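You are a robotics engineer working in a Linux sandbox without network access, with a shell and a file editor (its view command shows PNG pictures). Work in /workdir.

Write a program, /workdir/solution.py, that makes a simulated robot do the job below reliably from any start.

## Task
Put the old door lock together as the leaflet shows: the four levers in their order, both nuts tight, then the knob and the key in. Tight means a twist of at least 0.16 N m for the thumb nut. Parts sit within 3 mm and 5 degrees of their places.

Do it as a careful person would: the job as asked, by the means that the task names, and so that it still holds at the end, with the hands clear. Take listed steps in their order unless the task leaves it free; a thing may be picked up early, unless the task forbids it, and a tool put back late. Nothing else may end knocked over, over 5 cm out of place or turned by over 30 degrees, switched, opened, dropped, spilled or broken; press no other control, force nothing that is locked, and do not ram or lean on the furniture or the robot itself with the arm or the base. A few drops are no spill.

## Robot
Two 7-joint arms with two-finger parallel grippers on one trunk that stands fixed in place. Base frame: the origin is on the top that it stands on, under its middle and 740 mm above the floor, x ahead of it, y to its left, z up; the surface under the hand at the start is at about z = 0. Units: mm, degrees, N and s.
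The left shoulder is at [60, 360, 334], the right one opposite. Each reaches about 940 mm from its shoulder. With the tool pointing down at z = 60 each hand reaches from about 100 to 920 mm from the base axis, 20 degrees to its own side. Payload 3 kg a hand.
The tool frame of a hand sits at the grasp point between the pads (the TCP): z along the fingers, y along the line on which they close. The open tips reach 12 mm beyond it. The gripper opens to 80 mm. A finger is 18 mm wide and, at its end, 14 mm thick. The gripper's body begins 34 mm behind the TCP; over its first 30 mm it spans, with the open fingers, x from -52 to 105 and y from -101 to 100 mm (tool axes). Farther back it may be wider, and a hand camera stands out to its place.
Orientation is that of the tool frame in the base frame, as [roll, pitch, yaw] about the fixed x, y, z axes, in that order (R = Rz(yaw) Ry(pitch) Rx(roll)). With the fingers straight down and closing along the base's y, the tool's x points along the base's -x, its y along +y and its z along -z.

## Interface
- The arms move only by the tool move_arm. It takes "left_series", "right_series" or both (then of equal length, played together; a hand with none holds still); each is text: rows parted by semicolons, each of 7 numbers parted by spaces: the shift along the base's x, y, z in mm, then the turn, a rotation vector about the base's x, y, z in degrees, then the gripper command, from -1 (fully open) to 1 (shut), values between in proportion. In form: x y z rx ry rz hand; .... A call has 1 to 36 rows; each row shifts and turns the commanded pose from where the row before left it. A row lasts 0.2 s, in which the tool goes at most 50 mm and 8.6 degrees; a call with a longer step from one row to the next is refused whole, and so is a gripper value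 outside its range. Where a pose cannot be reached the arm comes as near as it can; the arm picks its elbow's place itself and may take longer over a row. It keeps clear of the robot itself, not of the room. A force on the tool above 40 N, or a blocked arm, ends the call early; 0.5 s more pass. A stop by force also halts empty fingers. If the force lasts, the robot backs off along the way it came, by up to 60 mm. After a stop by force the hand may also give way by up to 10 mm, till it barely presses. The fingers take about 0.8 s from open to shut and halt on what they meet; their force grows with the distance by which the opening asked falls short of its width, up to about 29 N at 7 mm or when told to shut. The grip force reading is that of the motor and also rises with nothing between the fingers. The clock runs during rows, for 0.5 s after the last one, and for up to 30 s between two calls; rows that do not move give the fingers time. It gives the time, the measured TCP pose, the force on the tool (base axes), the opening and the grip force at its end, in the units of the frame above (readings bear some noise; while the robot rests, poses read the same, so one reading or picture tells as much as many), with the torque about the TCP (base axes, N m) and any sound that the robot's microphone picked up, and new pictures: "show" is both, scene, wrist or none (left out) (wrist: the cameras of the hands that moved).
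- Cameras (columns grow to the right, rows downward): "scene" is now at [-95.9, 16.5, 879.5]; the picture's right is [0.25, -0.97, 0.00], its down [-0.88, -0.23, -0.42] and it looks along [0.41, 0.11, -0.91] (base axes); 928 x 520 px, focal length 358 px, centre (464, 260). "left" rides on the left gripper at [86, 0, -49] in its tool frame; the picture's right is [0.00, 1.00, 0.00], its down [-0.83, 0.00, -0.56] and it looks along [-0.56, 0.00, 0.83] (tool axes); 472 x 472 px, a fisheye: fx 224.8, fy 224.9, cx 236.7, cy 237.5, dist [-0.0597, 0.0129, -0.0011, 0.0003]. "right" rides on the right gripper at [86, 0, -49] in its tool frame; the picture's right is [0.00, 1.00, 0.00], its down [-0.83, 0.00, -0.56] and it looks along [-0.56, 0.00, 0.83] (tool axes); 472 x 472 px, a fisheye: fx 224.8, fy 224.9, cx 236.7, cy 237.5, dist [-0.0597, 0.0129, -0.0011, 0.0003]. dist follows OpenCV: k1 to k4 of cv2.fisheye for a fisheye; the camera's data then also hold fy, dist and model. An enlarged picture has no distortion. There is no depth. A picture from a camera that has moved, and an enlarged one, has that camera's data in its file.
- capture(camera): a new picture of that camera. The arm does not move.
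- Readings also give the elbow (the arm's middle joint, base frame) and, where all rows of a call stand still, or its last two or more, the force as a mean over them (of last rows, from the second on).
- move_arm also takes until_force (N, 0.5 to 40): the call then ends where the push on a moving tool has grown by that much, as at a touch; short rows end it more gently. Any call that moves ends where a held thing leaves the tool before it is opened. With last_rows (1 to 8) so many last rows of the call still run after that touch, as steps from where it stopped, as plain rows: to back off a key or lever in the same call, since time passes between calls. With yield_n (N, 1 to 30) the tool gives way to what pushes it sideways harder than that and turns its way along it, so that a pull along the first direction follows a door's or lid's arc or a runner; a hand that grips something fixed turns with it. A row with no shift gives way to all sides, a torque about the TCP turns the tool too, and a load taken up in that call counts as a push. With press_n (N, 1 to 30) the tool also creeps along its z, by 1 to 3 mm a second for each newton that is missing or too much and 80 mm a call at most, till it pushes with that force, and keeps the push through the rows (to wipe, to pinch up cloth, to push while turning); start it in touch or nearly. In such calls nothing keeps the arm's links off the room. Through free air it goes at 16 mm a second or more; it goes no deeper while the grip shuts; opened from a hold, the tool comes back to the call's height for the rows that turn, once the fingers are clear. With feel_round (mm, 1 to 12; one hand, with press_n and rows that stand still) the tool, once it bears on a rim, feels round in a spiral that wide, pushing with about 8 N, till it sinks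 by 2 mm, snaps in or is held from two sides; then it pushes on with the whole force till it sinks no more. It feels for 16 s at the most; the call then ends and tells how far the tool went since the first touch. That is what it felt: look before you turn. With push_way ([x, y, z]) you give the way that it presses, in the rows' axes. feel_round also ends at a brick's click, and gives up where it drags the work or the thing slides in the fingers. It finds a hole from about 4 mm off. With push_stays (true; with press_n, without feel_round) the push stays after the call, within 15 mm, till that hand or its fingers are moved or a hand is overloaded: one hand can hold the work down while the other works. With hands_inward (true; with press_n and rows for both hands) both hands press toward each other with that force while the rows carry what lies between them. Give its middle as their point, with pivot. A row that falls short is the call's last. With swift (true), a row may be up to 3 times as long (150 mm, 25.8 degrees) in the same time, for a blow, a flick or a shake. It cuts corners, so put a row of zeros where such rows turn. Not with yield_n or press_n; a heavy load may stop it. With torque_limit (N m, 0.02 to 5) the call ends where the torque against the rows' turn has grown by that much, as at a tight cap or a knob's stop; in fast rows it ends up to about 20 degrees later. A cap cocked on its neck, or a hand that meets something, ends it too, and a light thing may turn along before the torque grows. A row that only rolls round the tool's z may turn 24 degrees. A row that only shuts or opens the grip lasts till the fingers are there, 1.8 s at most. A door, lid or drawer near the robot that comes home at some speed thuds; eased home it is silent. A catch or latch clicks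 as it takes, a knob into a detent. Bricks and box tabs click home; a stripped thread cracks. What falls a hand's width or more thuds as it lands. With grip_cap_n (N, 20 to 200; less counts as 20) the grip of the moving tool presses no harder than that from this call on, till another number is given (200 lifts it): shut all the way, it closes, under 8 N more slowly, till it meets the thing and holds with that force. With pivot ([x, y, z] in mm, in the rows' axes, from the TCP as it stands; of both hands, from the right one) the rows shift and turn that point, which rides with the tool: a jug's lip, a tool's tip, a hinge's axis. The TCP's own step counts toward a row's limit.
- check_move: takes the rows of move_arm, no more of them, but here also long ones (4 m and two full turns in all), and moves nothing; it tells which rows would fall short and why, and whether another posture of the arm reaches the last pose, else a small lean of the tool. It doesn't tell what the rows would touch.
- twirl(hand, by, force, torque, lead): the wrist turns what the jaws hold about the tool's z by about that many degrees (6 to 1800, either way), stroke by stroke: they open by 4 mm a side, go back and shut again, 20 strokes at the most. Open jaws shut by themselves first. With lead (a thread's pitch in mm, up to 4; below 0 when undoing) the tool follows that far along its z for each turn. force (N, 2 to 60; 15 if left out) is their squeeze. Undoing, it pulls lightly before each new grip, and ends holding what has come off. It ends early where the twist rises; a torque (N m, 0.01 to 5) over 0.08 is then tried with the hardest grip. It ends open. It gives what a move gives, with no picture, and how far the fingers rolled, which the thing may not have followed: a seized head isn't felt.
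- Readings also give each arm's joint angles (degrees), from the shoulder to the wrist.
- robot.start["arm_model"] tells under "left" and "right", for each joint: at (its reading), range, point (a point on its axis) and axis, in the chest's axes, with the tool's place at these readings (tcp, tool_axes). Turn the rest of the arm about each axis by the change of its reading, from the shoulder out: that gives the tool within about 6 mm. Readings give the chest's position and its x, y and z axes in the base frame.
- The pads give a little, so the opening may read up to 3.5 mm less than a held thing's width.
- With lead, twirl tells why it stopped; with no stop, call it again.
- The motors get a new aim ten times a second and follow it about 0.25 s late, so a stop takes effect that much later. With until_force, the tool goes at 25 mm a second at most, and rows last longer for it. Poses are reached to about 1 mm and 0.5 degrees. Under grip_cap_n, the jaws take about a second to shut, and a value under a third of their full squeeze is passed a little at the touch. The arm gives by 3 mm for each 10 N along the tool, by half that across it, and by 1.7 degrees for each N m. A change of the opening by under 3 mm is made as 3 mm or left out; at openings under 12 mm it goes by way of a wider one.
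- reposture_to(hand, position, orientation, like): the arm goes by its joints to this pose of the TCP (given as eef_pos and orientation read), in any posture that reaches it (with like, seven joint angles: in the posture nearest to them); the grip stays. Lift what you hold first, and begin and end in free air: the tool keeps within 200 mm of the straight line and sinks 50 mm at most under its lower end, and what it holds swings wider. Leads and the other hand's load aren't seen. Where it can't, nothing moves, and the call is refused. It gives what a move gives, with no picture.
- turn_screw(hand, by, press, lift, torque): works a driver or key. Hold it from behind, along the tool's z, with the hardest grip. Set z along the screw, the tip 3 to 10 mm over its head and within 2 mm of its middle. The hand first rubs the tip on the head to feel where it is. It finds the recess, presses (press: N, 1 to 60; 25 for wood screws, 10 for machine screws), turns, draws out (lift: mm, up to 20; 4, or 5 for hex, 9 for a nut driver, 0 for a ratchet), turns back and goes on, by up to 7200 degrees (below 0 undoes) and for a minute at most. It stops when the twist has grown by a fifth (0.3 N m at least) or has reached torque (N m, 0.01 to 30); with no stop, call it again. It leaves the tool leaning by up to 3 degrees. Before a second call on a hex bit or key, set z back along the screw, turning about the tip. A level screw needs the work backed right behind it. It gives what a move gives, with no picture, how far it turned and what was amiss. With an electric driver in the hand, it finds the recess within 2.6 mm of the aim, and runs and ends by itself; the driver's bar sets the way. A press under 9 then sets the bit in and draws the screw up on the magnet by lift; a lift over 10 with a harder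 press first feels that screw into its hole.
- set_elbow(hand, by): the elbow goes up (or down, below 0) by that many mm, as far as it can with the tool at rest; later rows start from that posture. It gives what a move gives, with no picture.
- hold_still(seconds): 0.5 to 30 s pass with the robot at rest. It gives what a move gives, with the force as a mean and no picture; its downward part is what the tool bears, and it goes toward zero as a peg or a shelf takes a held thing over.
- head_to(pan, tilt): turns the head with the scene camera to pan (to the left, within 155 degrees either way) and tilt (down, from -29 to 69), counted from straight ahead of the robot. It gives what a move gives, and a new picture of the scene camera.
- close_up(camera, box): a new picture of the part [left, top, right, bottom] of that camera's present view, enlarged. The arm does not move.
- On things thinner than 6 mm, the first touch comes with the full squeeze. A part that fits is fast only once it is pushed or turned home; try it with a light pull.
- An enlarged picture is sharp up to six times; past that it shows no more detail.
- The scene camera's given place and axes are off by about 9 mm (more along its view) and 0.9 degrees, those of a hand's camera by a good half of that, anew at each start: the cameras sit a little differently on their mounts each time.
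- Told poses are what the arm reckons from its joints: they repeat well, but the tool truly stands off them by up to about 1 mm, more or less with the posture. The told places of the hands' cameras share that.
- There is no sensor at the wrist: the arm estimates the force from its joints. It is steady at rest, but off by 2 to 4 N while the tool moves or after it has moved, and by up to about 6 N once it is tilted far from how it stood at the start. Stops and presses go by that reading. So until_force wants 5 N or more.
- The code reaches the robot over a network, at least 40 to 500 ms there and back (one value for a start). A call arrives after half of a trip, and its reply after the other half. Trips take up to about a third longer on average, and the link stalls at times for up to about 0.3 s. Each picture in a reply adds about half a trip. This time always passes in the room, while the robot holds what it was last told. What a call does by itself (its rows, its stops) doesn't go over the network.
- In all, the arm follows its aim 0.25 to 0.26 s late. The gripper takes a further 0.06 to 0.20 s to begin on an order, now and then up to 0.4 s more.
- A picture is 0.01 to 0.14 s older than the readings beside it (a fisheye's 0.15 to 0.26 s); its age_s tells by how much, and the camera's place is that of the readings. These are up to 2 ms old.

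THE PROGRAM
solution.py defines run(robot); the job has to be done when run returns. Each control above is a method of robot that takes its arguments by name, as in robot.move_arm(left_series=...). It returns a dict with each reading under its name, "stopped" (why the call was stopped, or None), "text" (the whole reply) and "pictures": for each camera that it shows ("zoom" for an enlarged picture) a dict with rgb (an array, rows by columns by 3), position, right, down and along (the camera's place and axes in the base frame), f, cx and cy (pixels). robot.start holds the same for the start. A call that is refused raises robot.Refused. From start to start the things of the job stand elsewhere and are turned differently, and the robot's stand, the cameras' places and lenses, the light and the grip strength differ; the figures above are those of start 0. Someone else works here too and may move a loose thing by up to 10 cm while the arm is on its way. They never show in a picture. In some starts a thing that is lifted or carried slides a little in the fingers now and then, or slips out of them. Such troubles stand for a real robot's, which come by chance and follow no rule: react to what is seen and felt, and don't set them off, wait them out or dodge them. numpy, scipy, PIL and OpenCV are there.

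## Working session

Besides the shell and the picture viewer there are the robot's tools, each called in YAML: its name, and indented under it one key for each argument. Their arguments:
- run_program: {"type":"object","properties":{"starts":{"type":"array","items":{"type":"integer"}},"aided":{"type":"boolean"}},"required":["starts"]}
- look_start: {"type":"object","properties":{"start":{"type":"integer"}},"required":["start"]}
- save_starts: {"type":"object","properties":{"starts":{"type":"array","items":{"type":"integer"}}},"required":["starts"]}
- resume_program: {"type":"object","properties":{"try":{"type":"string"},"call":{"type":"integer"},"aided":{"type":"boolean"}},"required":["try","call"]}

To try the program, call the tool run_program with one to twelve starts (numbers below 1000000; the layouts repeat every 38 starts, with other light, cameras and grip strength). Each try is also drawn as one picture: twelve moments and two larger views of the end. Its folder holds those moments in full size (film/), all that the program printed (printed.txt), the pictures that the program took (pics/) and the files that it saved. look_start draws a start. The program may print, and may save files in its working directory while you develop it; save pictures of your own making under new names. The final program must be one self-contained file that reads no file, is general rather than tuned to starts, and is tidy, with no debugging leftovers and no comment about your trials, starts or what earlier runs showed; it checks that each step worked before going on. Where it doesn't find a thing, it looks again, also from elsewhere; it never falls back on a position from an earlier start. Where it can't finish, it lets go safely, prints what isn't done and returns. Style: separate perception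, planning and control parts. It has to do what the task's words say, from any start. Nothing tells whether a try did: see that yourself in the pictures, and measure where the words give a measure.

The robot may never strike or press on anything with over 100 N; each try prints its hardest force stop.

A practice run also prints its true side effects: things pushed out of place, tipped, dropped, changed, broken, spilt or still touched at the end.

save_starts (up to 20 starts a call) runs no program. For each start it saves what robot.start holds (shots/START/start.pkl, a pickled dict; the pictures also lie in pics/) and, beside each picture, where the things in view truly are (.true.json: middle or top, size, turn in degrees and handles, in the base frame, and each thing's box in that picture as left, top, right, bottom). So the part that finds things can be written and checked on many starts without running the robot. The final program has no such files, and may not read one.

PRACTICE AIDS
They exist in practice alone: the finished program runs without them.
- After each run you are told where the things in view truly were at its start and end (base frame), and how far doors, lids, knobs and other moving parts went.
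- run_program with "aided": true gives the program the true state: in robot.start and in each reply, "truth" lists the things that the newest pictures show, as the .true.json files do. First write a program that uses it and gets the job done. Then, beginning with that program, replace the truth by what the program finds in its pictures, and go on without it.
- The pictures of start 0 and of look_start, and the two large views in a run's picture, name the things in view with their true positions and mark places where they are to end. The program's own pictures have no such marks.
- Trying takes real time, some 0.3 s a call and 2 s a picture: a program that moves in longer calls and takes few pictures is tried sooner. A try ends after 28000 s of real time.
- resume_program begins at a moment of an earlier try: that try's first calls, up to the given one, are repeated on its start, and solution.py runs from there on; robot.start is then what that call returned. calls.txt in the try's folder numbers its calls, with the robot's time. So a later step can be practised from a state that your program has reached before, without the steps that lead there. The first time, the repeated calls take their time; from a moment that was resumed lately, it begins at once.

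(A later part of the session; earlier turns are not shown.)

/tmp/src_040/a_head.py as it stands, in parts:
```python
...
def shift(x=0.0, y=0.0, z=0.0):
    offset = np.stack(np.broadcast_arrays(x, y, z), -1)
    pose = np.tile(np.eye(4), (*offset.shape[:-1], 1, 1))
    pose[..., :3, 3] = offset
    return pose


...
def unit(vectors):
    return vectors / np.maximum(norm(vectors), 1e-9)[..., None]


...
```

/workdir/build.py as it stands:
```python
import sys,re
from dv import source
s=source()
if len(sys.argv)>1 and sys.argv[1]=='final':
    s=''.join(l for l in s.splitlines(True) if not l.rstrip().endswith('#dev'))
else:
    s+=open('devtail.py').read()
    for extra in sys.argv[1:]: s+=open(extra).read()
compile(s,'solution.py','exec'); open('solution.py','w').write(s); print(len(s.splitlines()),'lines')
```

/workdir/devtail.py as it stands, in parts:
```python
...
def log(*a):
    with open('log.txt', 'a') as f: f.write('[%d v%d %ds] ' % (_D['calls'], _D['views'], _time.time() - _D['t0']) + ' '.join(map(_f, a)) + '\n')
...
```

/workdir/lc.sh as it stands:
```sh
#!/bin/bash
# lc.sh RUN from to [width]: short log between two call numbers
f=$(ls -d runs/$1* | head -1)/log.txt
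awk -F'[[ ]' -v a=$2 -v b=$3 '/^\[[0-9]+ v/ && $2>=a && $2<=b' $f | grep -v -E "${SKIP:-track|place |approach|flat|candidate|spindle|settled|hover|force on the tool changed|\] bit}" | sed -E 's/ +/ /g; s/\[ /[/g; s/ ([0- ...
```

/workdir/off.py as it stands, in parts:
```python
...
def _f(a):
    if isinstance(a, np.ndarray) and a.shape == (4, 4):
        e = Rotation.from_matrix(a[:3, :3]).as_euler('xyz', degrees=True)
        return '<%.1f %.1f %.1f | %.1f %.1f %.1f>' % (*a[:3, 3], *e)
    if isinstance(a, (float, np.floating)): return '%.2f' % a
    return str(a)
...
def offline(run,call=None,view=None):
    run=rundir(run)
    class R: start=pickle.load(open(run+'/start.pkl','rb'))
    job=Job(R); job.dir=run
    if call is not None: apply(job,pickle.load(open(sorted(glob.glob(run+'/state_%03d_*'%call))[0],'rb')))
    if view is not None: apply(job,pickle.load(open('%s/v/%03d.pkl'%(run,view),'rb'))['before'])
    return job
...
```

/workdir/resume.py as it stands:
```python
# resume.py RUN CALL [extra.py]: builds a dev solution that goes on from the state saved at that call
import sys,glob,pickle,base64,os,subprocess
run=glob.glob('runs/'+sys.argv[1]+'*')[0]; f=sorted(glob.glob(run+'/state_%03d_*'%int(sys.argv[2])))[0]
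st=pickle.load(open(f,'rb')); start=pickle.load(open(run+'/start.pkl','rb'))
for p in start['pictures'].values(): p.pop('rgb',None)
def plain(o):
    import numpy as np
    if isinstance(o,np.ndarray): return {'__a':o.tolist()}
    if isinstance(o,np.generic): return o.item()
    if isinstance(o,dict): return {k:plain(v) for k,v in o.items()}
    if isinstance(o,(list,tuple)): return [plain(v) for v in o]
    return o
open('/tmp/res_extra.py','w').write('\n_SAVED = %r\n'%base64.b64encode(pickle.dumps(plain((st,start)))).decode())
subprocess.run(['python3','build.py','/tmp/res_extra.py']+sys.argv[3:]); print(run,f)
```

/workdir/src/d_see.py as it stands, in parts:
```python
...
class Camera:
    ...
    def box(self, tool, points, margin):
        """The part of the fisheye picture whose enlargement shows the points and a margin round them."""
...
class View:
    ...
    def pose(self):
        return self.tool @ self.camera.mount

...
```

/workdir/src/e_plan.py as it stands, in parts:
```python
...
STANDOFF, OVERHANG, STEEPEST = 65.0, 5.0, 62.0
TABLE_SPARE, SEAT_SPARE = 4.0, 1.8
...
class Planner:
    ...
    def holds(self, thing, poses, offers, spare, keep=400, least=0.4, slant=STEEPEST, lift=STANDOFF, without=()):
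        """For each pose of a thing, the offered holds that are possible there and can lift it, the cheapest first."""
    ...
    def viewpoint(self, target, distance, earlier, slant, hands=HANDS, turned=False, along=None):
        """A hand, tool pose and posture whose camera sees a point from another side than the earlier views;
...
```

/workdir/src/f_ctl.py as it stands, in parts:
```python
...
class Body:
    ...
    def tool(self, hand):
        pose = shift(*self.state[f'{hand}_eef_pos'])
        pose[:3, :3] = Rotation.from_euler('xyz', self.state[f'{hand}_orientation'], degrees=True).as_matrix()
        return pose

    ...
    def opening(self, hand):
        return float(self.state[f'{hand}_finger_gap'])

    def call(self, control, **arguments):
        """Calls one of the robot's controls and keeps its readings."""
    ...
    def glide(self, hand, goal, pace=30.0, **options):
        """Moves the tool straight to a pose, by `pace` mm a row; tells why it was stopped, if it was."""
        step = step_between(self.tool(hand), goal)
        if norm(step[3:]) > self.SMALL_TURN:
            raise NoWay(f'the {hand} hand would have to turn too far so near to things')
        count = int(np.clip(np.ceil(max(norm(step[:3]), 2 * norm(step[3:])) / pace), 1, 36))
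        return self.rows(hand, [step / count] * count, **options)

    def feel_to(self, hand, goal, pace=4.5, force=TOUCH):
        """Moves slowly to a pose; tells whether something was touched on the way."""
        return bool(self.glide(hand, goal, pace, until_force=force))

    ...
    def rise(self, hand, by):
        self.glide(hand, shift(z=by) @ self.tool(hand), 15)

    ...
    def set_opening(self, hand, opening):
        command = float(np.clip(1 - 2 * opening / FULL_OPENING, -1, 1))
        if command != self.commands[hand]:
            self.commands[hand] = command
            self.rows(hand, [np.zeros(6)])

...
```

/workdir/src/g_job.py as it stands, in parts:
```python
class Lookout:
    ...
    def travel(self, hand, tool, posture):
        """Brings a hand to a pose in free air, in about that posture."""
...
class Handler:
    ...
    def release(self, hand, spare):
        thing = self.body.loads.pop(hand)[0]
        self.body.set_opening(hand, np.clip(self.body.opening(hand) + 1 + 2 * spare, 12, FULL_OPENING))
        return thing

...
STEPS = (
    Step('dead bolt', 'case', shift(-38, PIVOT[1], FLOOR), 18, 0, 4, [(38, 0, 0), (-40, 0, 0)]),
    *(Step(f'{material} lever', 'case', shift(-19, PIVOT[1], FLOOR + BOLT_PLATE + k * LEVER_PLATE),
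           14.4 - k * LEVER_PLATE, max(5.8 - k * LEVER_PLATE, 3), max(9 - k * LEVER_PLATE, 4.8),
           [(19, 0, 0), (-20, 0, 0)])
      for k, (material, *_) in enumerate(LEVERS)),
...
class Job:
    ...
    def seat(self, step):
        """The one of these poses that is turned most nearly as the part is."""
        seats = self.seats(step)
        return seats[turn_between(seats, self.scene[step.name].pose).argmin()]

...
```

```bash
cd /workdir && cat > /tmp/k1.py <<'EOF'
from off import *
from off import _f
job=offline('042_start14',view=187)
P=job.planner; b=job.body; key=job.scene['key']
print(_f(key.pose), _f(b.tool('right')), _f(b.tool('left')), b.loads.keys(), _f(job.scene['leaflet'].pose), job.scene.table)
for d in (200,230,260,300,340):
    try:
        h,t,p=P.viewpoint(key.middle,d,[],55,hands=['left'],along=key.pose[:3,1])
        eye=(t@b.cameras[h].mount)[:3,3]
        print(d,h,_f(t),p,unit(key.middle-eye))
    except NoWay as e: print(d,e)
EOF
OPENBLAS_NUM_THREADS=1 PYTHONPATH=. python3 /tmp/k1.py; sed -n 1,140p src/e_plan.py
```

```text
# ---------------------------------------------------------------------------------------------
# Planning
# ---------------------------------------------------------------------------------------------

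class Arm:
    """An arm's joints: where they bring the tool, and which angles bring it to a pose."""
    BALL_RADII = np.array([85, 75, 75, 75, 72, 72, 60, 62, 80, 58])
    LEEWAY = np.array([12, 12, 12, 6, 12, 12, 15])

    def __init__(self, model, chest):
        self.zero = np.array(model['at'], float)
        self.low, self.high = (np.array(model['range'], float) + [3, -3]).T
        self.points = carry(chest, np.array(model['point'], float))
        self.axes = unit(np.array(model['axis'], float)) @ chest[:3, :3].T
        self.tool = chest @ posed(model['tcp'], model['tool_axes'])
        self.shoulder = self.points[1]

    def chain(self, postures):
        """For each posture: the tool's pose, a point on each joint's axis, and the axes."""
        angles = np.radians(np.atleast_2d(postures) - self.zero)[..., None, None]
        turn, offset = np.eye(3), np.zeros((len(angles), 3))
        points, axes = [], []
        for joint, (point, axis) in enumerate(zip(self.points, self.axes)):
            points.append(turn @ point + offset)
            axes.append(turn @ axis + 0 * offset)
            cross = np.cross(np.eye(3), axis)
            turn = turn @ (np.eye(3) + np.sin(angles[:, joint]) * cross
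                           + (1 - np.cos(angles[:, joint])) * (cross @ cross))
            offset = points[-1] - turn @ point
        moved = np.tile(np.eye(4), (len(angles), 1, 1))
        moved[:, :3, :3], moved[:, :3, 3] = turn, offset
        return moved @ self.tool, np.stack(points, 1), np.stack(axes, 1)

    def balls(self, postures):
        """The middles of balls that cover the arm from the elbow to the gripper."""
        tools, points, axes = self.chain(postures)
        elbow, wrist = points[:, 3], points[:, 4]
        forearm = [elbow + share * (wrist - elbow) for share in (0, 0.25, 0.5, 0.75)]
        sides = [wrist + 45 * axes[:, 5], wrist - 45 * axes[:, 5]]
        return np.stack(forearm + sides + [carry(tools, -back * Z) for back in (255, 207, 150, 105)], 1)

    def solve(self, goals, postures, rounds=30):
        """Postures near the given ones that reach the goals, and which of them do."""
        postures = np.clip(np.broadcast_to(postures, (len(goals), 7)), self.low, self.high)
        misses, active = np.full(len(goals), np.inf), np.arange(len(goals))
        for _ in range(rounds):
            if not len(active):
                break
            tools, points, axes = self.chain(postures[active])
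            turns = Rotation.from_matrix(goals[active, :3, :3] @ tools[:, :3, :3].transpose(0, 2, 1)).as_rotvec()
            errors = np.hstack([(goals[active, :3, 3] - tools[:, :3, 3]) / 300, turns])
            misses[active] = 300 * norm(errors)
            rates = np.concatenate([np.cross(axes, tools[:, None, :3, 3] - points) / 300, axes], 2)
            wanted = (rates @ errors[..., None])[..., 0]
            free = np.where(wanted > 0, postures[active] < self.high, postures[active] > self.low)
            rates *= np.where(free, 1, 0.1)[..., None]
            weights = np.linalg.solve(rates.transpose(0, 2, 1) @ rates + 1e-3 * np.eye(6), errors[..., None])
            steps = np.degrees(rates @ weights)[..., 0]
            steps *= 25 / np.maximum(np.abs(steps).max(1, keepdims=True), 25)
            postures[active] = np.clip(postures[active] + steps, self.low, self.high)
            active = active[misses[active] > 0.1]
        return postures, misses < 0.5

    def first_guess(self, goals, swivel):
        """Rough elbow-up postures for the goals, with the elbow swung aside by an angle."""
        wrists = carry(goals, -207 * Z) - self.shoulder
        far = np.clip((norm(wrists[:, :2]) - 300) / 450, 0, 1)[:, None]
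        postures = (1 - far) * [0, -12, 0, 160, 0, 25, 0] + far * [0, 55, 0, 70, 0, 55, 0]
        postures[:, 0] = np.sign(self.axes[0, 2]) * np.degrees(np.arctan2(wrists[:, 1], wrists[:, 0])) - swivel
        postures[:, 2] = swivel
        tools, _, axes = self.chain(postures)
        relative = inverse(tools) @ goals
        twist = np.degrees(np.arctan2(relative[:, 1, 0] - relative[:, 0, 1], relative[:, 0, 0] + relative[:, 1, 1]))
        middle = (self.low[6] + self.high[6]) / 2
        postures[:, 6] = (twist * np.sign(np.sum(axes[:, 6] * tools[:, :3, 2], 1)) - middle + 180) % 360 - 180 + middle
        return postures

    def strain(self, postures):
        """How awkward postures are: near the joints' ends, twisted, or with the wrist straight."""
        leeway = np.minimum(postures - self.low, self.high - postures)
        return (soft_step(leeway, self.LEEWAY, 0).sum(1) * 1.5 + soft_step(postures[:, 5], 16, 4) * 1.5
                + soft_step(postures[:, 3], 55, 20) * 2 + (np.abs(postures[:, 2]) + np.abs(postures[:, 4])) / 100)


class Room:
    """What one arm has to keep clear of: the table and what surrounds it, some things and the other arm."""

    def __init__(self, table, things, other_arm):
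        self.points = np.concatenate([carry(thing.pose, thing.shape.cloud) for thing in things])
        self.tree = cKDTree(self.points)
        self.table, self.other_arm = table, other_arm

    def bounds(self, points):
        """How far points stay off the wall behind the table, and off whatever may stand beside the table."""
        (_, wall, right, left), (x, y, z) = self.table, np.moveaxis(points, -1, 0)
        return np.minimum(wall - x, np.maximum(np.minimum(y - right, left - y) + 250, z - 300))

    def margin(self, points, radii=0.0):
        """How far points, or balls, stay off everything; the least along the last axis."""
        middles, sizes = self.other_arm
        free = np.minimum(self.tree.query(points, distance_upper_bound=np.max(radii) + 40)[0], points[..., 2])
        free = np.minimum(free, self.bounds(points))
        for middle, size in zip(middles, sizes):
            free = np.minimum(free, norm(points - middle) - size)
        return (free - radii).min(-1)

    def gripper_margin(self, tools, openings, stroke):
        margins = np.zeros(len(tools))
        for some in np.array_split(np.arange(len(tools)), len(tools) // 24 + 1) if len(tools) else ():
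            middle = tools[some, :3, 3].mean(0)
            distances = norm(self.points - middle) - norm(tools[some, :3, 3] - middle).max()
            lowest = carry(tools[some], lattice((-52, 107), (-101, 101), (-34,)))[..., 2].min()
            near = (distances < 55 + openings[some].max() / 2) | ((distances < 190) & (self.points[:, 2] > lowest - 10))
            margins[some] = gripper_clearance(tools[some], openings[some], self.points[near], stroke)
        return margins


# A hand holding a thing: the tool's pose in the thing's frame, the thing's pose, and the hold before.
Hold = namedtuple('Hold', 'hand grip width cost pose posture before', defaults=(None, None, None))
# Where a held thing goes next: to its 'seat', to the 'table' or into the other 'hand' (which takes it by `then`).
Plan = namedtuple('Plan', 'where hold then', defaults=(None,))

STANDOFF, OVERHANG, STEEPEST = 65.0, 5.0, 62.0
TABLE_SPARE, SEAT_SPARE = 4.0, 1.8
# The robot keeps a gripper this far from the axes of its arms' feet, from this height up.
FOOT_KEEP_OUT, FOOT_LEVEL = 109.0, 22.0
GRIPPER_OUTLINE = np.concatenate([GRIPPER_BULK, across_gripper(lattice((-9, 9), (FINGER_TIP, -8)), 54, 5)])


def other_hand(hand):
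    return HANDS[1 - HANDS.index(hand)]


def is_shallow(thing, hold):
    """Whether only the very tips of the fingers would hold the thing."""
    points = carry(inverse(hold.grip), thing.shape.cloud)
    return gripper_height(thing.pose @ hold.grip, hold.width) > carry(thing.pose @ hold.grip, points[
        np.abs(points[:, 0]) < 9])[:, 2].max() - 2.6

Traceback (most recent call last):
  File "/tmp/k1.py", line 1, in <module>
    from off import *
  File "/workdir/off.py", line 3, in <module>
    exec(compile(source(),'sol','exec'))
    ~~~~^^^^^^^^^^^^^^^^^^^^^^^^^^^^^^^^
  File "sol", line 13, in <module>
    def rundir(run): return run if run.startswith('runs') else 'runs/'+run if os.path.isdir('runs/'+run) else sorted(glob.glob('runs/'+run+'*'))[0]
    ^^^^^^^^^^
ModuleNotFoundError: No module named 'cv2'
```

```bash
cd /workdir && echo $PYTHONPATH; cp /tmp/k1.py k1.py; OPENBLAS_NUM_THREADS=1 python3 k1.py; sed -n 140,420p src/e_plan.py
```

```text
<355.2 28.3 80.7 | 0.2 -0.2 -90.0> <355.0 28.5 147.2 | -179.8 -0.2 -90.0> <364.2 576.5 496.3 | -179.9 -18.0 -165.1> dict_keys(['right']) <653.4 -23.4 0.0 | 0.0 0.0 -92.7> (np.int64(-70), np.float64(780.0), np.int64(-640), np.int64(640))
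200 no camera can be brought to look there
230 no camera can be brought to look there
260 no camera can be brought to look there
300 no camera can be brought to look there
340 no camera can be brought to look there

def tips(most):
    """Turns about a thing's x and y axes by up to an angle, the smallest first."""
    return [0 * Z] + [side * angle * axis for angle in range(15, most + 1, 15) for axis in (Y, X) for side in (1, -1)]


def set_over(thing, poses, tip):
    """The poses from which a thing is let down to lie in these poses, if it is tipped about its own axes."""
    tipped = poses @ spin(tip)
    lowest = carry(tipped, thing.shape.corners)[..., 2].min(-1)
    tipped[:, :3, 3] += carry(poses, thing.shape.middle) - carry(tipped, thing.shape.middle)
    tipped[:, 2, 3] = poses[:, 2, 3] - lowest + OVERHANG
    return tipped


def cheapest(holds, count):
    return sorted(holds, key=lambda hold: hold.cost)[:count]


def unlike(holds):
    """Of holds with the same hand and grip, the cheapest."""
    return list({(hold.hand, hold.grip.tobytes()): hold for hold in cheapest(holds, len(holds))[::-1]}.values())


class Planner:
    def __init__(self, body, scene):
        self.body, self.scene, self.arms = body, scene, body.arms
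        self.parks = {hand: self.station(hand, 300, 560, 570) for hand in HANDS}
        self.failures = {hand: [] for hand in HANDS}

    @contextlib.contextmanager
    def attempt(self, hand, tool):
        """Makes a tool pose, and those like it, less welcome if something goes wrong there."""
        try:
            yield
        except Trouble:
            self.failures[hand].append(tool)
            raise

    def station(self, hand, x, aside, z):
        """A tool pose and posture high over the table, from which the camera looks down at it."""
        arm, side = self.arms[hand], np.sign(self.arms[hand].shoulder[1])
        tool = yaw(np.clip(side * (aside - 360) / 12, -15, 15)) @ pitch(198)
        tool[:3, 3] = [x, side * aside, z] - tool[:3, :3] @ self.body.cameras[hand].mount[:3, 3]
        return tool, arm.solve(tool[None], arm.first_guess(tool[None], 0))[0][0]

    def room(self, hand, *without, parked=None):
        """The room of one arm, without some things. The other arm counts as parked unless it holds something."""
        other = other_hand(hand)
        parked = other not in self.body.loads if parked is None else parked
        posture = self.parks[other][1] if parked else self.body.posture(other)
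        gripper = carry(self.arms[other].chain(posture)[0][0], [(0, -60, -70), (0, 60, -70), (70, 0, -65), (0, 0, -15)])
        balls = (np.concatenate([self.arms[other].balls(posture)[0], gripper]), [*Arm.BALL_RADII, 50, 50, 42, 30])
        return Room(self.scene.table, self.scene.others(*without), balls)

    def stances(self, hand, tools, room, shifts=()):
        """For each tool pose a posture that is clear of the room and can shift the tool so; and its cost."""
        arm = self.arms[hand]
        postures, costs = np.zeros((len(tools), 7)), np.full(len(tools), np.inf)
        within = norm(carry(tools, -207 * Z) - arm.shoulder) < 810
        for swivel in (0, 40, -40, 80, -80):
            open_ = np.flatnonzero(within & (costs > 2.5))
            if not len(open_):
                break
            found, reached = arm.solve(tools[open_], arm.first_guess(tools[open_], swivel))
            open_, found = open_[reached], found[reached]
            cost = self._stance_costs(arm, found, room)
            for by in shifts:
                goals = tools[open_]
                goals[:, :3, 3] += np.broadcast_to(by, (len(tools), 3))[open_]
                shifted, reached = arm.solve(goals, found)
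                reached &= np.abs(shifted - found).max(1, initial=0) < 35
                cost = np.where(reached, np.maximum(cost, self._stance_costs(arm, shifted, room)), np.inf)
            better = cost < costs[open_]
            postures[open_[better]], costs[open_[better]] = found[better], cost[better]
        for tool in self.failures[hand]:
            costs += 6 * ((norm(tools[:, :3, 3] - tool[:3, 3]) < 90) & (turn_between(tools, tool) < 25))
        return postures, costs + 5 * soft_step(tools[:, 1, 3] * np.sign(arm.shoulder[1]), -120, -400)

    def _stance_costs(self, arm, postures, room):
        if not len(postures):
            return np.zeros(0)
        margins = room.margin(arm.balls(postures), Arm.BALL_RADII)
        outline = carry(arm.chain(postures)[0], GRIPPER_OUTLINE)
        margins = np.minimum.reduce([margins, room.bounds(outline).min(1) - 10, self.foot_margin(outline)])
        return np.where(margins > 0, arm.strain(postures) + 2 * soft_step(margins, 30, 0), np.inf)

    def foot_margin(self, points):
        """How far points stay out of the space that the robot keeps round the feet of its arms."""
        x, y, z = np.moveaxis(points, -1, 0)
        return np.min([np.where((z > FOOT_LEVEL) & (z < top), np.hypot(x - x0, y - y0), np.inf).min(-1)
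                       for x0, y0, top in (arm.shoulder for arm in self.arms.values())], 0) - FOOT_KEEP_OUT

    def holds(self, thing, poses, offers, spare, keep=400, least=0.4, slant=STEEPEST, lift=STANDOFF, without=()):
        """For each pose of a thing, the offered holds that are possible there and can lift it, the cheapest first."""
        results = [[] for _ in poses]
        for hand in HANDS:
            mine = [offer for offer in offers if offer.hand == hand]
            if not mine or not len(poses):
                continue
            room = self.room(hand, thing, *without)
            tools = poses[:, None] @ np.array([offer.grip for offer in mine])
            openings = np.array([offer.width + 2 * spare for offer in mine])
            slants = 180 - lean(tools)
            costs = np.array([offer.cost for offer in mine]) + slants / 15
            costs[(slants > slant) | (gripper_height(tools, openings) < least - 0.1)] = np.inf
            costs[np.argsort(np.argsort(costs, 1), 1) >= keep] = np.inf
            where, which = np.nonzero(np.isfinite(costs))
            margins = room.gripper_margin(tools[where, which], openings[which], spare + 1.5)
            where, which, margins = where[margins > least], which[margins > least], margins[margins > least]
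            tools = tools[where, which]
            postures, strains = self.stances(hand, tools, room, (lift * Z, -STANDOFF * tools[:, :3, 2]))
            costs = costs[where, which] + strains + soft_step(margins, 4, 0) + self._blindness(hand, tools, room)
            for k in np.flatnonzero(np.isfinite(costs)):
                offer = mine[which[k]]
                results[where[k]].append(Hold(hand, offer.grip, offer.width, costs[k], poses[where[k]],
                                              postures[k], offer))
        return [cheapest(holds, keep) for holds in results]

    def _blindness(self, hand, tools, room):
        """A cost for tool poses from which something blocks the camera's sight of what is below the fingers."""
        eye = self.body.cameras[hand].mount[:3, 3]
        sight = carry(tools, eye + np.linspace(0.2, 0.7, 10)[:, None] * (45 * Z - eye))
        return 2.0 * ((room.tree.query(sight, distance_upper_bound=6)[0] < 6) & (sight[..., 2] > 52)).any(-1)

    @staticmethod
    def offers(thing):
        return [Hold(hand, *grip) for hand in HANDS for grip in thing.kind.grips]

    def odd_offers(self, thing):
        """Unusual holds for a thing in a tight place, bred from random ones for keeping clear of all round it."""
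        room, random, grips = self.room(HANDS[0], thing), np.random.default_rng(0), []
        count = 1500 // len(thing.kind.sites)
        for site in thing.kind.sites:
            choices, opening = random.random((40 * count, 5)), site.width + 2 * SEAT_SPARE
            for spread in (0.1, 0.05, 0.02, 0):
                tools, costs = odd_pinches(site, choices)
                placed = thing.pose @ tools
                margins = np.minimum(lean(placed) - 180 + STEEPEST, gripper_height(placed, opening) + 1)
                best = np.argsort(-np.minimum(margins, 1.5), kind='stable')[:6 * count]
                margins = np.minimum.reduce([
                    margins[best], self.foot_margin(carry(placed[best], GRIPPER_OUTLINE)) - 1,
                    room.gripper_margin(placed[best], np.full(len(best), opening), SEAT_SPARE + 1.5) + 1])
                best = best[np.argsort(-np.minimum(margins, 1.5), kind='stable')[:count]]
                parents = choices[random.choice(best[:count // 4], 5 * count)]
                children = parents + spread * random.normal(size=parents.shape) * [0.5, 0.2, 2, 2, 2]
                choices = np.concatenate([choices[best], np.clip(children, 0, 1)])
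            grips += [(tools[k], site.width, costs[k]) for k in best]
        return [Hold(hand, *grip) for grip in thing.kind.fitting(grips) for hand in HANDS]

    def takes(self, thing):
        """The holds by which a lying thing can be taken, and the room that they leave beside it."""
        for offering, lift in ((self.offers, STANDOFF), (self.odd_offers, 2)):
            offers = offering(thing)
            for spare in (TABLE_SPARE, SEAT_SPARE):
                holds = self.holds(thing, thing.pose[None], offers, spare, 4000, lift=lift)[0]
                if holds:
                    return holds[:400], spare
        for least in () if self.blockers(thing) else (-0.6, -1.6, -2.6):
            holds = self.holds(thing, thing.pose[None], offers, SEAT_SPARE, 4000, least, lift=2)[0]
            if holds:
                return holds[:400], SEAT_SPARE
        return [], 0

    def blockers(self, thing):
        """The fewest loose things that would have to go for the fingers to get at a thing."""
        near = self.scene.neighbours(thing, 60)
        holds = self.holds(thing, thing.pose[None], self.offers(thing), SEAT_SPARE, without=near)[0]
        return min(([other for other in near if gripper_clearance(
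            thing.pose @ hold.grip, hold.width + 2 * SEAT_SPARE, carry(other.pose, other.shape.cloud),
            SEAT_SPARE + 1.5) < 0.5] for hold in holds[:40]), key=len, default=[])

    def way_up(self, hand, height):
        """The shift that lifts a hand by a height: straight up if it can, or else back along its fingers."""
        tool, held = self.body.tool(hand), self.body.loads.get(hand, (None,))[0]
        ways = np.array([(1 - share) * height * Z - share * STANDOFF * tool[:3, 2] for share in (0, 0.5, 1)])
        tools = np.array([shift(*way) @ tool for way in ways])
        postures, reached = self.arms[hand].solve(tools, self.body.posture(hand))
        clear = reached & np.isfinite(self._stance_costs(self.arms[hand], postures, self.room(hand, held)))
        return ways[clear.argmax()]

    def table_poses(self, thing, rests, count=5):
        """Poses on a few free places of the table."""
        taken = np.concatenate([carry(other.pose, other.shape.cloud) for other in self.scene.others(thing)]
                               + [self.scene.cluttered])
        places = lattice(np.arange(150, 600, 20), np.arange(-560, 561, 20))
        low, high = np.reshape(self.scene.table, (2, 2)).T
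        places = places[np.minimum(places - low, high - places).min(1) > thing.shape.radius + 70]
        free = cKDTree(taken[taken[:, 2] < 150, :2]).query(places)[0] - thing.shape.radius
        costs = norm((places - [400, 0]) * [1, 0.7]) / 100 + 4 * soft_step(free, 70, 10) + np.where(free < 10, np.inf, 0)
        poses = []
        for _ in range(count):
            best = costs.argmin()
            if np.isfinite(costs[best]):
                poses += [shift(*places[best]) @ yaw(angle) @ shift(*-carry(rest, thing.shape.middle)[:2]) @ rest
                          for rest in rests for angle in range(0, 360, 30)]
            costs[norm(places - places[best]) < 110] = np.inf
        return np.reshape(poses, (-1, 4, 4))

    def plan(self, thing, takes, seats=None, slant=50, least=0.4):
        """Where to bring a thing that is taken by one of the holds: to one of its seats if that can be
        done at once, otherwise to where it can be gripped anew. With no seats it is only laid aside."""
        kind, fitting = thing.kind, []
        if seats is not None:
            direct = sum(self.holds(thing, seats, takes, SEAT_SPARE, 60, least, slant), [])
            if direct:
                return Plan('seat', cheapest(direct, 1)[0])
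            fitting = sum(self.holds(thing, seats, self.offers(thing), SEAT_SPARE, 60, slant=slant), [])
        usual = self.table_poses(thing, kind.lies[:1])
        plan = self.stopover(thing, usual, takes, fitting, least, kind.sway)
        if fitting and not plan:
            useful = usual[::5][[bool(ups) for ups in self.holds(thing, usual[::5], fitting, TABLE_SPARE, 5)]]
            onward = [hold._replace(cost=hold.cost + 4 + abs(tip).sum() / 5) for tip in tips(kind.sway)
                      for holds in self.holds(thing, set_over(thing, useful, tip), self.offers(thing), TABLE_SPARE, 80)
                      for hold in holds]
            wanted = unlike(fitting + onward)
            others = self.table_poses(thing, kind.lies[1:], 2)
            plan = (self.stopover(thing, others, takes, wanted, least, 15) or self.handover(thing, takes, wanted, least)
                    or self.stopover(thing, others, takes, wanted, least, 30))
        return (plan or self.stopover(thing, self.table_poses(thing, kind.lies, 3), takes, [], least)
                or self.anyhow(thing, takes, least))

    def anyhow(self, thing, takes, least):
        """A way to put a thing on the table just as it hangs in the fingers, to topple from there."""
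        for take in cheapest(takes, 8):
            hanging = pitch(180) @ inverse(take.grip)
            height = OVERHANG + max(-carry(hanging, thing.shape.corners)[:, 2].min(), FINGER_TIP)
            poses = self.table_poses(thing, [shift(z=height) @ hanging], 3)
            downs = sum(self.holds(thing, poses, [take], TABLE_SPARE, 5, least), [])
            if downs:
                return Plan('table', cheapest(downs, 1)[0])
        raise Trouble(f'there is no way to bring the {thing.name} anywhere')

    def stopover(self, thing, poses, takes, wanted, least, sway=0):
        """The best of some poses on the table to lay a thing in, and to take it up by a wanted hold, if any."""
        for tip in tips(sway):
            downs = self.holds(thing, set_over(thing, poses, tip), takes, TABLE_SPARE, 5, least)
            possible, downs = [bool(down) for down in downs], [down for down in downs if down]
            ups = self.holds(thing, poses[possible], wanted, TABLE_SPARE, 5) if wanted else downs
            both = [(down[0].cost + up[0].cost, down[0]) for down, up in zip(downs, ups) if up]
            if both:
                return Plan('table', min(both, key=lambda pair: pair[0])[1])
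        return None

    def handover(self, thing, takes, wanted, least):
        """A pose in the air at which the other hand can take the thing over by a wanted hold."""
        pairs = sorted(((give, take) for give in cheapest(takes, 60) for take in wanted if give.hand != take.hand),
                       key=lambda pair: pair[0].cost + pair[1].cost)
        apart = (pair for pair in pairs if self._gap_between(*pair) > 9 + 3 * least)
        poses = np.tile(shift(340, 0, 300), (300, 1, 1))
        poses[:, :3, :3] = Rotation.random(len(poses), random_state=0).as_matrix()
        poses = poses @ shift(*-thing.shape.middle)
        for pair in itertools.islice(apart, 8):
            stances = []
            for hold in pair:
                tools, side = poses @ hold.grip, np.sign(self.arms[hold.hand].shoulder[1])
                postures, costs = self.stances(hold.hand, tools, self.room(hold.hand, thing, parked=True),
                                               [-STANDOFF * tools[:, :3, 2]])
                stances.append((postures, costs + 2 * (1 + side * tools[:, 1, 2])))
            costs = stances[0][1] + stances[1][1]
            for k in np.argsort(costs)[:min(np.isfinite(costs).sum(), 20)]:
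                give, take = (hold._replace(pose=poses[k], posture=postures[k], before=hold)
                              for hold, (postures, _) in zip(pair, stances))
                if self._can_part(give, take) and self._can_part(take, give):
                    return Plan('hand', give, take)
        return None

    def _can_part(self, leaving, staying):
        """Whether one arm stays clear of the other between a hold and its parking place."""
        way = np.linspace(leaving.posture, self.parks[leaving.hand][1], 24)
        gaps = norm(self.arms[leaving.hand].balls(way)[:, :, None] - self.arms[staying.hand].balls(staying.posture)[0])
        return (gaps - Arm.BALL_RADII[:, None] - Arm.BALL_RADII).min() > 18

    @staticmethod
    def _gap_between(first, second):
        """How far the grippers of two holds on one thing stay apart."""
        return min(gripper_clearance(one.grip, one.width + 3 * TABLE_SPARE,
                                     carry(two.grip, gripper_points(round(two.width + 3 * TABLE_SPARE))))
                   for one, two in ((first, second), (second, first)))

    def viewpoint(self, target, distance, earlier, slant, hands=HANDS, turned=False, along=None):
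```

```bash
cd /workdir && OPENBLAS_NUM_THREADS=1 python3 tr.py 042_start14 key 183 204; cat tr.py; for r in 042_start10 041_start5; do SKIP=zzzz ./lc.sh $r 0 2000 160 | sed -n '/===== key/,$p' | grep -v "track cover" | head -40; done
```

```text
183 l 551 tool <350.0 -39.2 121.8 | 179.3 0.2 121.8> bel [ 471.  -245.2   42.7] -101.6 l0.0 true ([471.0, -246.0, 43.0], -102.0, 0)
184 r 556 tool <470.5 -245.1 136.9 | 179.8 0.2 -101.4> bel [ 470.9 -244.9   42.7] -101.7 l0.0 true ([471.0, -246.0, 43.0], -102.0, 0)
185 r 558 tool <470.9 -245.5 93.7 | -180.0 -0.1 -101.8> bel [ 471.1 -244.8   42.7] -101.8 l0.0 true ([471.0, -246.0, 43.0], -102.0, 0)
186 r 565 tool <355.0 28.5 147.2 | -179.8 -0.2 -90.0> bel [355.1  28.4 118.4] -90.0 l0.3 true ([355.0, 28.0, 119.0], -90.0, 0)
187 r 566 tool <355.0 28.5 147.2 | -179.8 -0.2 -90.0> bel [355.1  28.4 118.4] -90.0 l0.3 true ([355.0, 28.0, 119.0], -90.0, 0)
188 r 568 tool <355.3 28.5 113.9 | -179.9 -0.3 -90.0> bel [355.4  28.3  85.1] -90.0 l0.3 true ([356.0, 28.0, 86.0], -90.0, 0)
189 r 569 tool <355.3 28.5 113.9 | -179.9 -0.3 -90.0> bel [355.4  28.3  85.1] -90.0 l0.3 true ([356.0, 28.0, 86.0], -90.0, 0)
190 r 580 tool <436.7 18.8 182.5 | -179.9 15.2 0.0> bel [355.5  28.2  54.4] -89.9 l0.3 true ([356.0, 32.0, 54.0], -90.0, 7)
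191 r 581 tool <436.7 18.8 182.5 | -179.9 15.2 0.0> bel [355.5  28.2  54.4] -89.9 l0.3 true ([356.0, 32.0, 54.0], -90.0, 7)
192 r 582 tool <436.7 18.8 182.5 | -179.9 15.2 0.0> bel [355.5  28.2  54.4] -89.9 l0.3 true ([356.0, 32.0, 54.0], -90.0, 7)
193 r 585 tool <274.9 37.4 182.4 | -179.8 15.0 -179.9> bel [355.5  29.2  54.2] -90.1 l0.2 true ([356.0, 32.0, 54.0], -90.0, 7)
194 r 586 tool <274.9 37.4 182.4 | -179.8 15.0 -179.9> bel [355.5  29.2  54.2] -90.1 l0.2 true ([356.0, 32.0, 54.0], -90.0, 7)
195 r 587 tool <274.9 37.4 182.4 | -179.8 15.0 -179.9> bel [355.5  29.2  54.2] -90.1 l0.2 true ([356.0, 32.0, 54.0], -90.0, 7)
196 l 610 tool <428.4 35.6 185.6 | -179.9 14.9 -0.1> bel [355.5  29.2  54.2] -90.1 l0.2 true ([356.0, 33.0, 54.0], -89.0, 9)
197 l 611 tool <428.4 35.6 185.6 | -179.9 14.9 -0.1> bel [355.5  29.2  54.2] -90.1 l0.2 true ([356.0, 33.0, 54.0], -89.0, 9)
198 l 612 tool <428.4 35.6 185.6 | -179.9 14.9 -0.1> bel [355.5  29.2  54.2] -90.1 l0.2 true ([356.0, 33.0, 54.0], -89.0, 9)
199 l 615 tool <283.4 23.3 185.6 | 179.8 15.1 179.9> bel [355.5  29.2  54.2] -90.1 l0.2 true ([356.0, 33.0, 54.0], -89.0, 9)
200 l 616 tool <283.4 23.3 185.6 | 179.8 15.1 179.9> bel [355.5  29.2  54.2] -90.1 l0.2 true ([356.0, 33.0, 54.0], -89.0, 9)
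201 l 617 tool <283.4 23.3 185.6 | 179.8 15.1 179.9> bel [355.5  29.2  54.2] -90.1 l0.2 true ([356.0, 33.0, 54.0], -89.0, 9)
202 l 619 tool <383.2 37.9 219.2 | -180.0 0.1 -150.0> bel [355.5  29.2  54.2] -90.1 l0.2 true ([356.0, 33.0, 54.0], -89.0, 9)
203 l 621 tool <334.9 52.1 191.4 | -179.9 0.1 120.1> bel [356.8  36.4  52.2] 92.1 l0.6 true ([356.0, 33.0, 54.0], -89.0, 9)
204 r 627 tool <358.2 36.7 146.5 | 179.6 -0.5 -87.9> bel [356.1  36.5  52.3] 90.5 l1.4 true ([356.0, 33.0, 54.0], -89.0, 9)
# tr.py RUN name from to: truth vs belief of a thing for each view
from off import *
from off import _f
run=rundir(sys.argv[1]); name=sys.argv[2]
S=Scene([(60,360,334),(60,-360,334)])
key={'first nut':'nut','second nut':'nut','follower':'follower','knob':'door knob','key':'door key','latch':'latch','cover':'cover','dead bolt':'dead bolt','case':'case'}.get(name,name.split()[0]+' lock lever')
for k in range(int(sys.argv[3]),int(sys.argv[4])+1):
    d=pickle.load(open('%s/v/%03d.pkl'%(run,k),'rb'))
    f='%s/v/%03d.after'%(run,k); st=pickle.load(open(f,'rb')) if os.path.exists(f) else d['before']
    p=st['poses'][name]; ts=[t for t in d['truth'] or [] if key in t['name']]
    mid=carry(p,S[name].shape.middle) if p is not None else np.zeros(3)
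    t=min(ts,key=lambda t:norm(np.array(t['centre'])-mid)) if ts else None
    print(k,d['hand'][0],d['before']['calls'],'tool',_f(d['tool']),'bel',mid.round(1),'%.1f l%.1f'%(heading(p),lean(p)) if p is not None else '', 'true',(t['centre'],t['yaw'],t['tilt']) if t else None)
[582 v190] ===== key (507 MB)
[582 v190] sits? key [68.31 -337.89 -11.55 -0.09 0.16 -11.16]
[582 v190] plan key seat right <0 0 70.5 | 180 0 0> 0.95 0.96
[586 v191] track key 0.67 [-0.47 -0.34 0. -0. -0. 0.39]
[587 v191] approach 22 False [0.57 -0.76 0.4 -0.02 -0.1 -0.32]
[588 v192] track key 0.68 [0.24 0.34 0. -0. -0. -0.43]
[591 v192] approach 0 False [0.13 -0.1 -0.5 -0.02 -0.09 0.11]
[592 v192] gap 5.00 4.70
[593 v192] then seat <0 0 70.5 | 180 0 0> <354 -72 16.6 | 0.2 0.1 -90>
[600 v196] aim [-0.5 -0.61 -30.31 0.28 0.25 -0.07] grip <0 0 70.5 | 180 0 0>
[601 v196] settled [0.5 -0.41 -23.01 0.28 0.25 -0.07]
[601 v196] ===== hover key (507 MB)
[602 v196] press [-0.1 0.71 -0.79 -0.28 0.25 0.07] [0.3, 1.6, 0.5]
[608 v199] track key 0.38 [-1.34 2.05 -0.27 0.29 -0.73 -1.28]
[608 v199] track key 0.81 [0.29 2.64 -0.02 -3.68 0.19 0.05]
[608 v199] sits? key [0.29 2.64 -0.02 -3.68 0.19 0.05]
[615 v202] track key 0.45 [2.53 2.12 -1.07 -0.25 -2.18 -9.47]
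[615 v202] track key 0.78 [-1.17 2.49 0.5 -3.69 0.12 0.38]
[615 v202] sits? key [-1.17 2.49 0.5 -3.69 0.12 0.38]
[638 v205] track key 0.88 [1.51 -0.04 0.44 0.11 -0.09 -0.07]
[638 v205] sits? key [1.51 -0.04 0.44 0.11 -0.09 -0.07]
[641 v205] ===== end (507 MB)
[611 v209] ===== key (493 MB)
[611 v209] sits? key [26.32 -332.63 -11.19 -0.36 0.08 -14.35]
[611 v209] plan key seat left <0 0 66.5 | 180 0 180> 2.41 2.58
[615 v210] track key 0.70 [0.02 0.74 0. -0. -0. -0.22]
[616 v210] approach 22 False [-0.07 0.37 -0.3 0.1 -0.02 0.03]
[617 v211] track key 0.71 [-0.04 0.44 0. -0. -0. -0.1 ]
[619 v211] approach 0 False [0.07 0.04 -0.1 0.1 -0.02 0.13]
[620 v211] gap 5.50 4.70
[621 v211] then seat <-0 0 66.5 | 180 0 180> <306.5 78.1 16.2 | 0 0.4 -90.7>
[628 v215] aim [-0.81 -0.11 -29.74 -0.22 0.29 -0.11] grip <-0 0 66.5 | 180 0 180>
[634 v215] settled [0.19 -0.41 -23.14 -0.22 0.29 -0.11]
[634 v215] ===== hover key (493 MB)
[635 v215] stopped move_arm stopped in row 16 (left hand): the force on the tool changed by as much as was asked
[635 v215] press [-0.09 -0.19 0.14 0.02 0.21 0.11] [-1.2, -0.7, 1.2]
[642 v218] track key 0.90 [0.7 0.16 0.41 -0.56 -0.16 0.01]
[642 v218] sits? key [0.7 0.16 0.41 -0.56 -0.16 0.01]
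[645 v218] ===== end (493 MB)
```

```bash
cd /workdir && cat > x_key.py <<'EOF'

def _tt(job, hand, what):
    b = job.body
    r = b.call('close_up', camera=hand, box=b.cameras[hand].box(b.tool(hand), job.scene['key'].corners, 10))
    t = [t for t in r.get('truth') or [] if 'door key' in t['name']]
    log('TT', what, b.tool(hand), b.opening(hand), b.state[hand + '_contact_force'], (t[0]['centre'], t[0]['yaw'], t[0]['tilt']) if t else None)

def experiment(job):
    b, s, step = job.body, job.scene, STEPS[-1]
    hand = 'right'; key, grip = b.loads[hand]
    goal = job.seat(step) @ grip
    _tt(job, hand, 'hover')
    b.feel_to(hand, shift(z=-0.8) @ goal, 1.5); _tt(job, hand, 'pressed')
    job.handler.release(hand, SEAT_SPARE); key.pose = job.seat(step); _tt(job, hand, 'released')
    b.call('hold_still', seconds=1); _tt(job, hand, 'waited')
    b.rise(hand, 45); _tt(job, hand, 'risen')
    for across in (Y, X, Y, X):
        offers = [o for o in job.planner.offers(key) if o.grip[2, 3] > 60 and abs(o.grip[:3, 1] @ across) > 0.9]
        hold = job.planner.holds(key, key.pose[None], offers, 9, slant=20)[0][0]
        tool, h = key.pose @ hold.grip, hold.hand
        log('TT hold', hold.grip, hold.width)
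        job.lookout.travel(h, tool @ shift(z=-STANDOFF), hold.posture)
        b.set_opening(h, hold.width + 18)
        t = b.feel_to(h, tool); _tt(job, h, 'down %s' % t)
        b.set_opening(h, 0); _tt(job, h, 'shut')
        b.set_opening(h, hold.width + 18); _tt(job, h, 'open')
        b.glide(h, tool @ shift(z=-STANDOFF), 15); _tt(job, h, 'up')
EOF
python3 resume.py 042_start14 575 x_key.py
```

```text
2646 lines
runs/042_start14 runs/042_start14/state_575_hover_key.pkl
```

resume_program:
  try: "runs/042_start14"
  call: 575
  aided: true

```text
start 14: the program ran to its end; ended at 1311 s after 52 calls; force stops 0; side effects: none; picture: runs/043_start14/film.png
truly, at the start (base frame, mm): dead bolt middle [372.0, 393.0, 16.0], turned -53.0 degrees; brass lock lever middle [295.0, 353.0, 16.0], turned -22.0 degrees; steel lock lever middle [258.0, 260.0, 16.0], turned -22.0 degrees; copper lock lever middle [314.0, 399.0, 16.0], turned -22.0 degrees; black lock lever middle [277.0, 307.0, 16.0], turned -22.0 degrees; latch bolt middle [341.0, 220.0, 11.0], turned 40.0 degrees; brass follower middle [513.0, 327.0, 11.0], turned 176.0 degrees; lock cover middle [324.0, -276.0, 9.0], turned -88.0 degrees; white door knob middle [91.0, -228.0, 33.0], turned -140.0 degrees; iron door key middle [471.0, -246.0, 43.0], turned -102.0 degrees; thumb nut middle [199.0, 61.0, 8.0], turned 47.0 degrees; thumb nut middle [259.0, -419.0, 8.0], turned -124.0 degrees; leaflet middle [653.0, -25.0, 133.0], turned -93.0 degrees; knob block middle [481.0, -198.0, 13.0], turned -102.0 degrees; lock case middle [350.0, 0.0, 30.0], turned -90.0 degrees; lock parts board middle [269.0, 283.0, 8.0], turned -112.0 degrees
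truly, at the end (base frame, mm): dead bolt middle [328.0, 39.0, 24.0], turned -90.0 degrees; brass lock lever middle [328.0, 20.0, 20.0], turned -90.0 degrees; steel lock lever middle [328.0, 20.0, 23.0], turned -91.0 degrees; copper lock lever middle [328.0, 20.0, 25.0], turned -91.0 degrees; black lock lever middle [328.0, 20.0, 28.0], turned -92.0 degrees; latch bolt middle [374.0, 19.0, 22.0], turned -90.0 degrees; brass follower middle [350.0, -39.0, 27.0], turned -90.0 degrees; lock cover middle [349.0, 1.0, 43.0], turned -90.0 degrees; white door knob middle [350.0, -39.0, 53.0], turned 0.0 degrees; iron door key middle [352.0, 31.0, 54.0], turned -90.0 degrees; thumb nut middle [316.0, -55.0, 45.0], turned -77.0 degrees; thumb nut middle [355.0, 58.0, 45.0], turned 60.0 degrees; lock case middle [350.0, 0.0, 30.0], turned -90.0 degrees; knob block middle [481.0, -198.0, 13.0], turned -101.0 degrees; leaflet middle [653.0, -25.0, 133.0], turned -93.0 degrees; lock parts board middle [269.0, 283.0, 8.0], turned -112.0 degrees
```

```bash
cd /workdir && grep TT runs/043_start14/log.txt | cut -c1-200
```

```text
[576 v1 1594s] TT hover <355.4 29.3 107.8 | 179.9 -0.3 -90.2> 5.40 [-0.6, 1.3, -1.3] ([355.0, 28.0, 79.0], -90.0, 0)
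[578 v2 1606s] TT pressed <355.3 27.6 83.2 | 179.7 0.8 -89.7> 5.40 [-2.6, 3.8, 1.7] ([355.0, 27.0, 54.0], -90.0, 1)
[580 v3 1611s] TT released <355.3 27.5 83.1 | 179.7 0.8 -89.7> 12.30 [-0.2, 0.6, -0.7] ([354.0, 32.0, 55.0], -90.0, 7)
[582 v4 1614s] TT waited <355.3 27.6 83.1 | 179.7 0.8 -89.7> 12.30 [-0.2, 0.6, -0.7] ([354.0, 32.0, 55.0], -90.0, 7)
[584 v5 1615s] TT risen <355.6 26.9 127.2 | 179.7 0.9 -89.7> 12.30 [-1.0, 0.4, 0.3] ([354.0, 32.0, 55.0], -90.0, 7)
[584 v5 1615s] TT hold <0.0 0.0 66.5 | 180.0 0.0 180.0> 4.70
[591 v6 1624s] TT down False <355.7 27.7 84.0 | -179.7 -0.3 90.2> 22.50 [-0.5, 0.8, 0.0] ([354.0, 32.0, 55.0], -90.0, 7)
[593 v7 1627s] TT shut <355.5 27.8 83.6 | -179.6 -0.3 89.8> 4.50 [-0.3, 2.0, 1.2] ([355.0, 31.0, 55.0], -90.0, 6)
[595 v8 1630s] TT open <355.4 27.8 83.6 | -179.6 -0.3 89.8> 22.50 [-0.2, 1.9, 1.1] ([354.0, 32.0, 54.0], -90.0, 8)
[597 v9 1631s] TT up <355.2 27.7 148.6 | -179.9 -0.6 90.2> 22.50 [-1.1, -0.4, -1.9] ([354.0, 32.0, 54.0], -90.0, 8)
[597 v9 1632s] TT hold <0.0 0.0 68.5 | 180.0 0.0 90.0> 26
[601 v10 1637s] TT down False <355.2 27.7 85.7 | -179.7 0.0 0.1> 43.50 [-0.8, 0.3, 0.8] ([354.0, 32.0, 54.0], -90.0, 8)
[603 v11 1640s] TT shut <355.6 27.9 85.7 | -179.7 0.4 0.1> 24.00 [0.1, 0.3, 2.2] ([354.0, 28.0, 55.0], -90.0, 2)
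[605 v12 1644s] TT open <355.6 27.9 85.6 | -179.7 0.4 0.1> 44.10 [0.0, 0.3, 2.2] ([355.0, 28.0, 54.0], -90.0, 0)
[607 v13 1647s] TT up <355.6 27.9 149.9 | -179.8 -0.1 0.2> 44.10 [-1.3, 0.6, -0.1] ([355.0, 28.0, 54.0], -90.0, 0)
[607 v13 1648s] TT hold <0.0 0.0 66.5 | 180.0 0.0 180.0> 4.70
[611 v14 1653s] TT down False <355.4 27.7 83.7 | -179.8 -0.4 90.1> 23.10 [-0.2, -1.6, 2.1] ([355.0, 28.0, 54.0], -90.0, 0)
[613 v15 1656s] TT shut <355.0 27.6 83.8 | 179.8 -0.3 90.1> 5.10 [-2.7, 0.0, 1.9] ([355.0, 28.0, 54.0], -90.0, 0)
[615 v16 1659s] TT open <356.1 27.5 83.7 | 179.9 -0.3 90.1> 23.10 [-3.0, 0.4, 0.6] ([352.0, 31.0, 54.0], -90.0, 7)
[617 v17 1660s] TT up <354.8 27.8 148.0 | 179.8 -0.3 90.1> 23.10 [0.4, 1.2, 0.7] ([352.0, 31.0, 54.0], -90.0, 7)
[617 v17 1660s] TT hold <0.0 0.0 68.5 | 180.0 0.0 90.0> 26
[621 v18 1665s] TT down False <355.5 29.1 85.9 | -179.6 0.1 0.2> 44.10 [-1.6, -1.0, 0.0] ([352.0, 31.0, 54.0], -90.0, 7)
[623 v19 1668s] TT shut <355.5 29.4 86.0 | -179.8 0.1 0.2> 24.00 [-0.5, -0.7, 0.9] ([352.0, 29.0, 55.0], -90.0, 5)
[625 v20 1671s] TT open <355.5 29.4 85.9 | -179.7 0.1 0.2> 44.10 [-1.1, -1.9, 0.8] ([352.0, 31.0, 54.0], -90.0, 8)
[627 v21 1672s] TT up <355.2 27.9 150.3 | -179.8 0.1 0.2> 44.10 [-1.1, 0.7, -2.7] ([352.0, 31.0, 54.0], -90.0, 8)
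```

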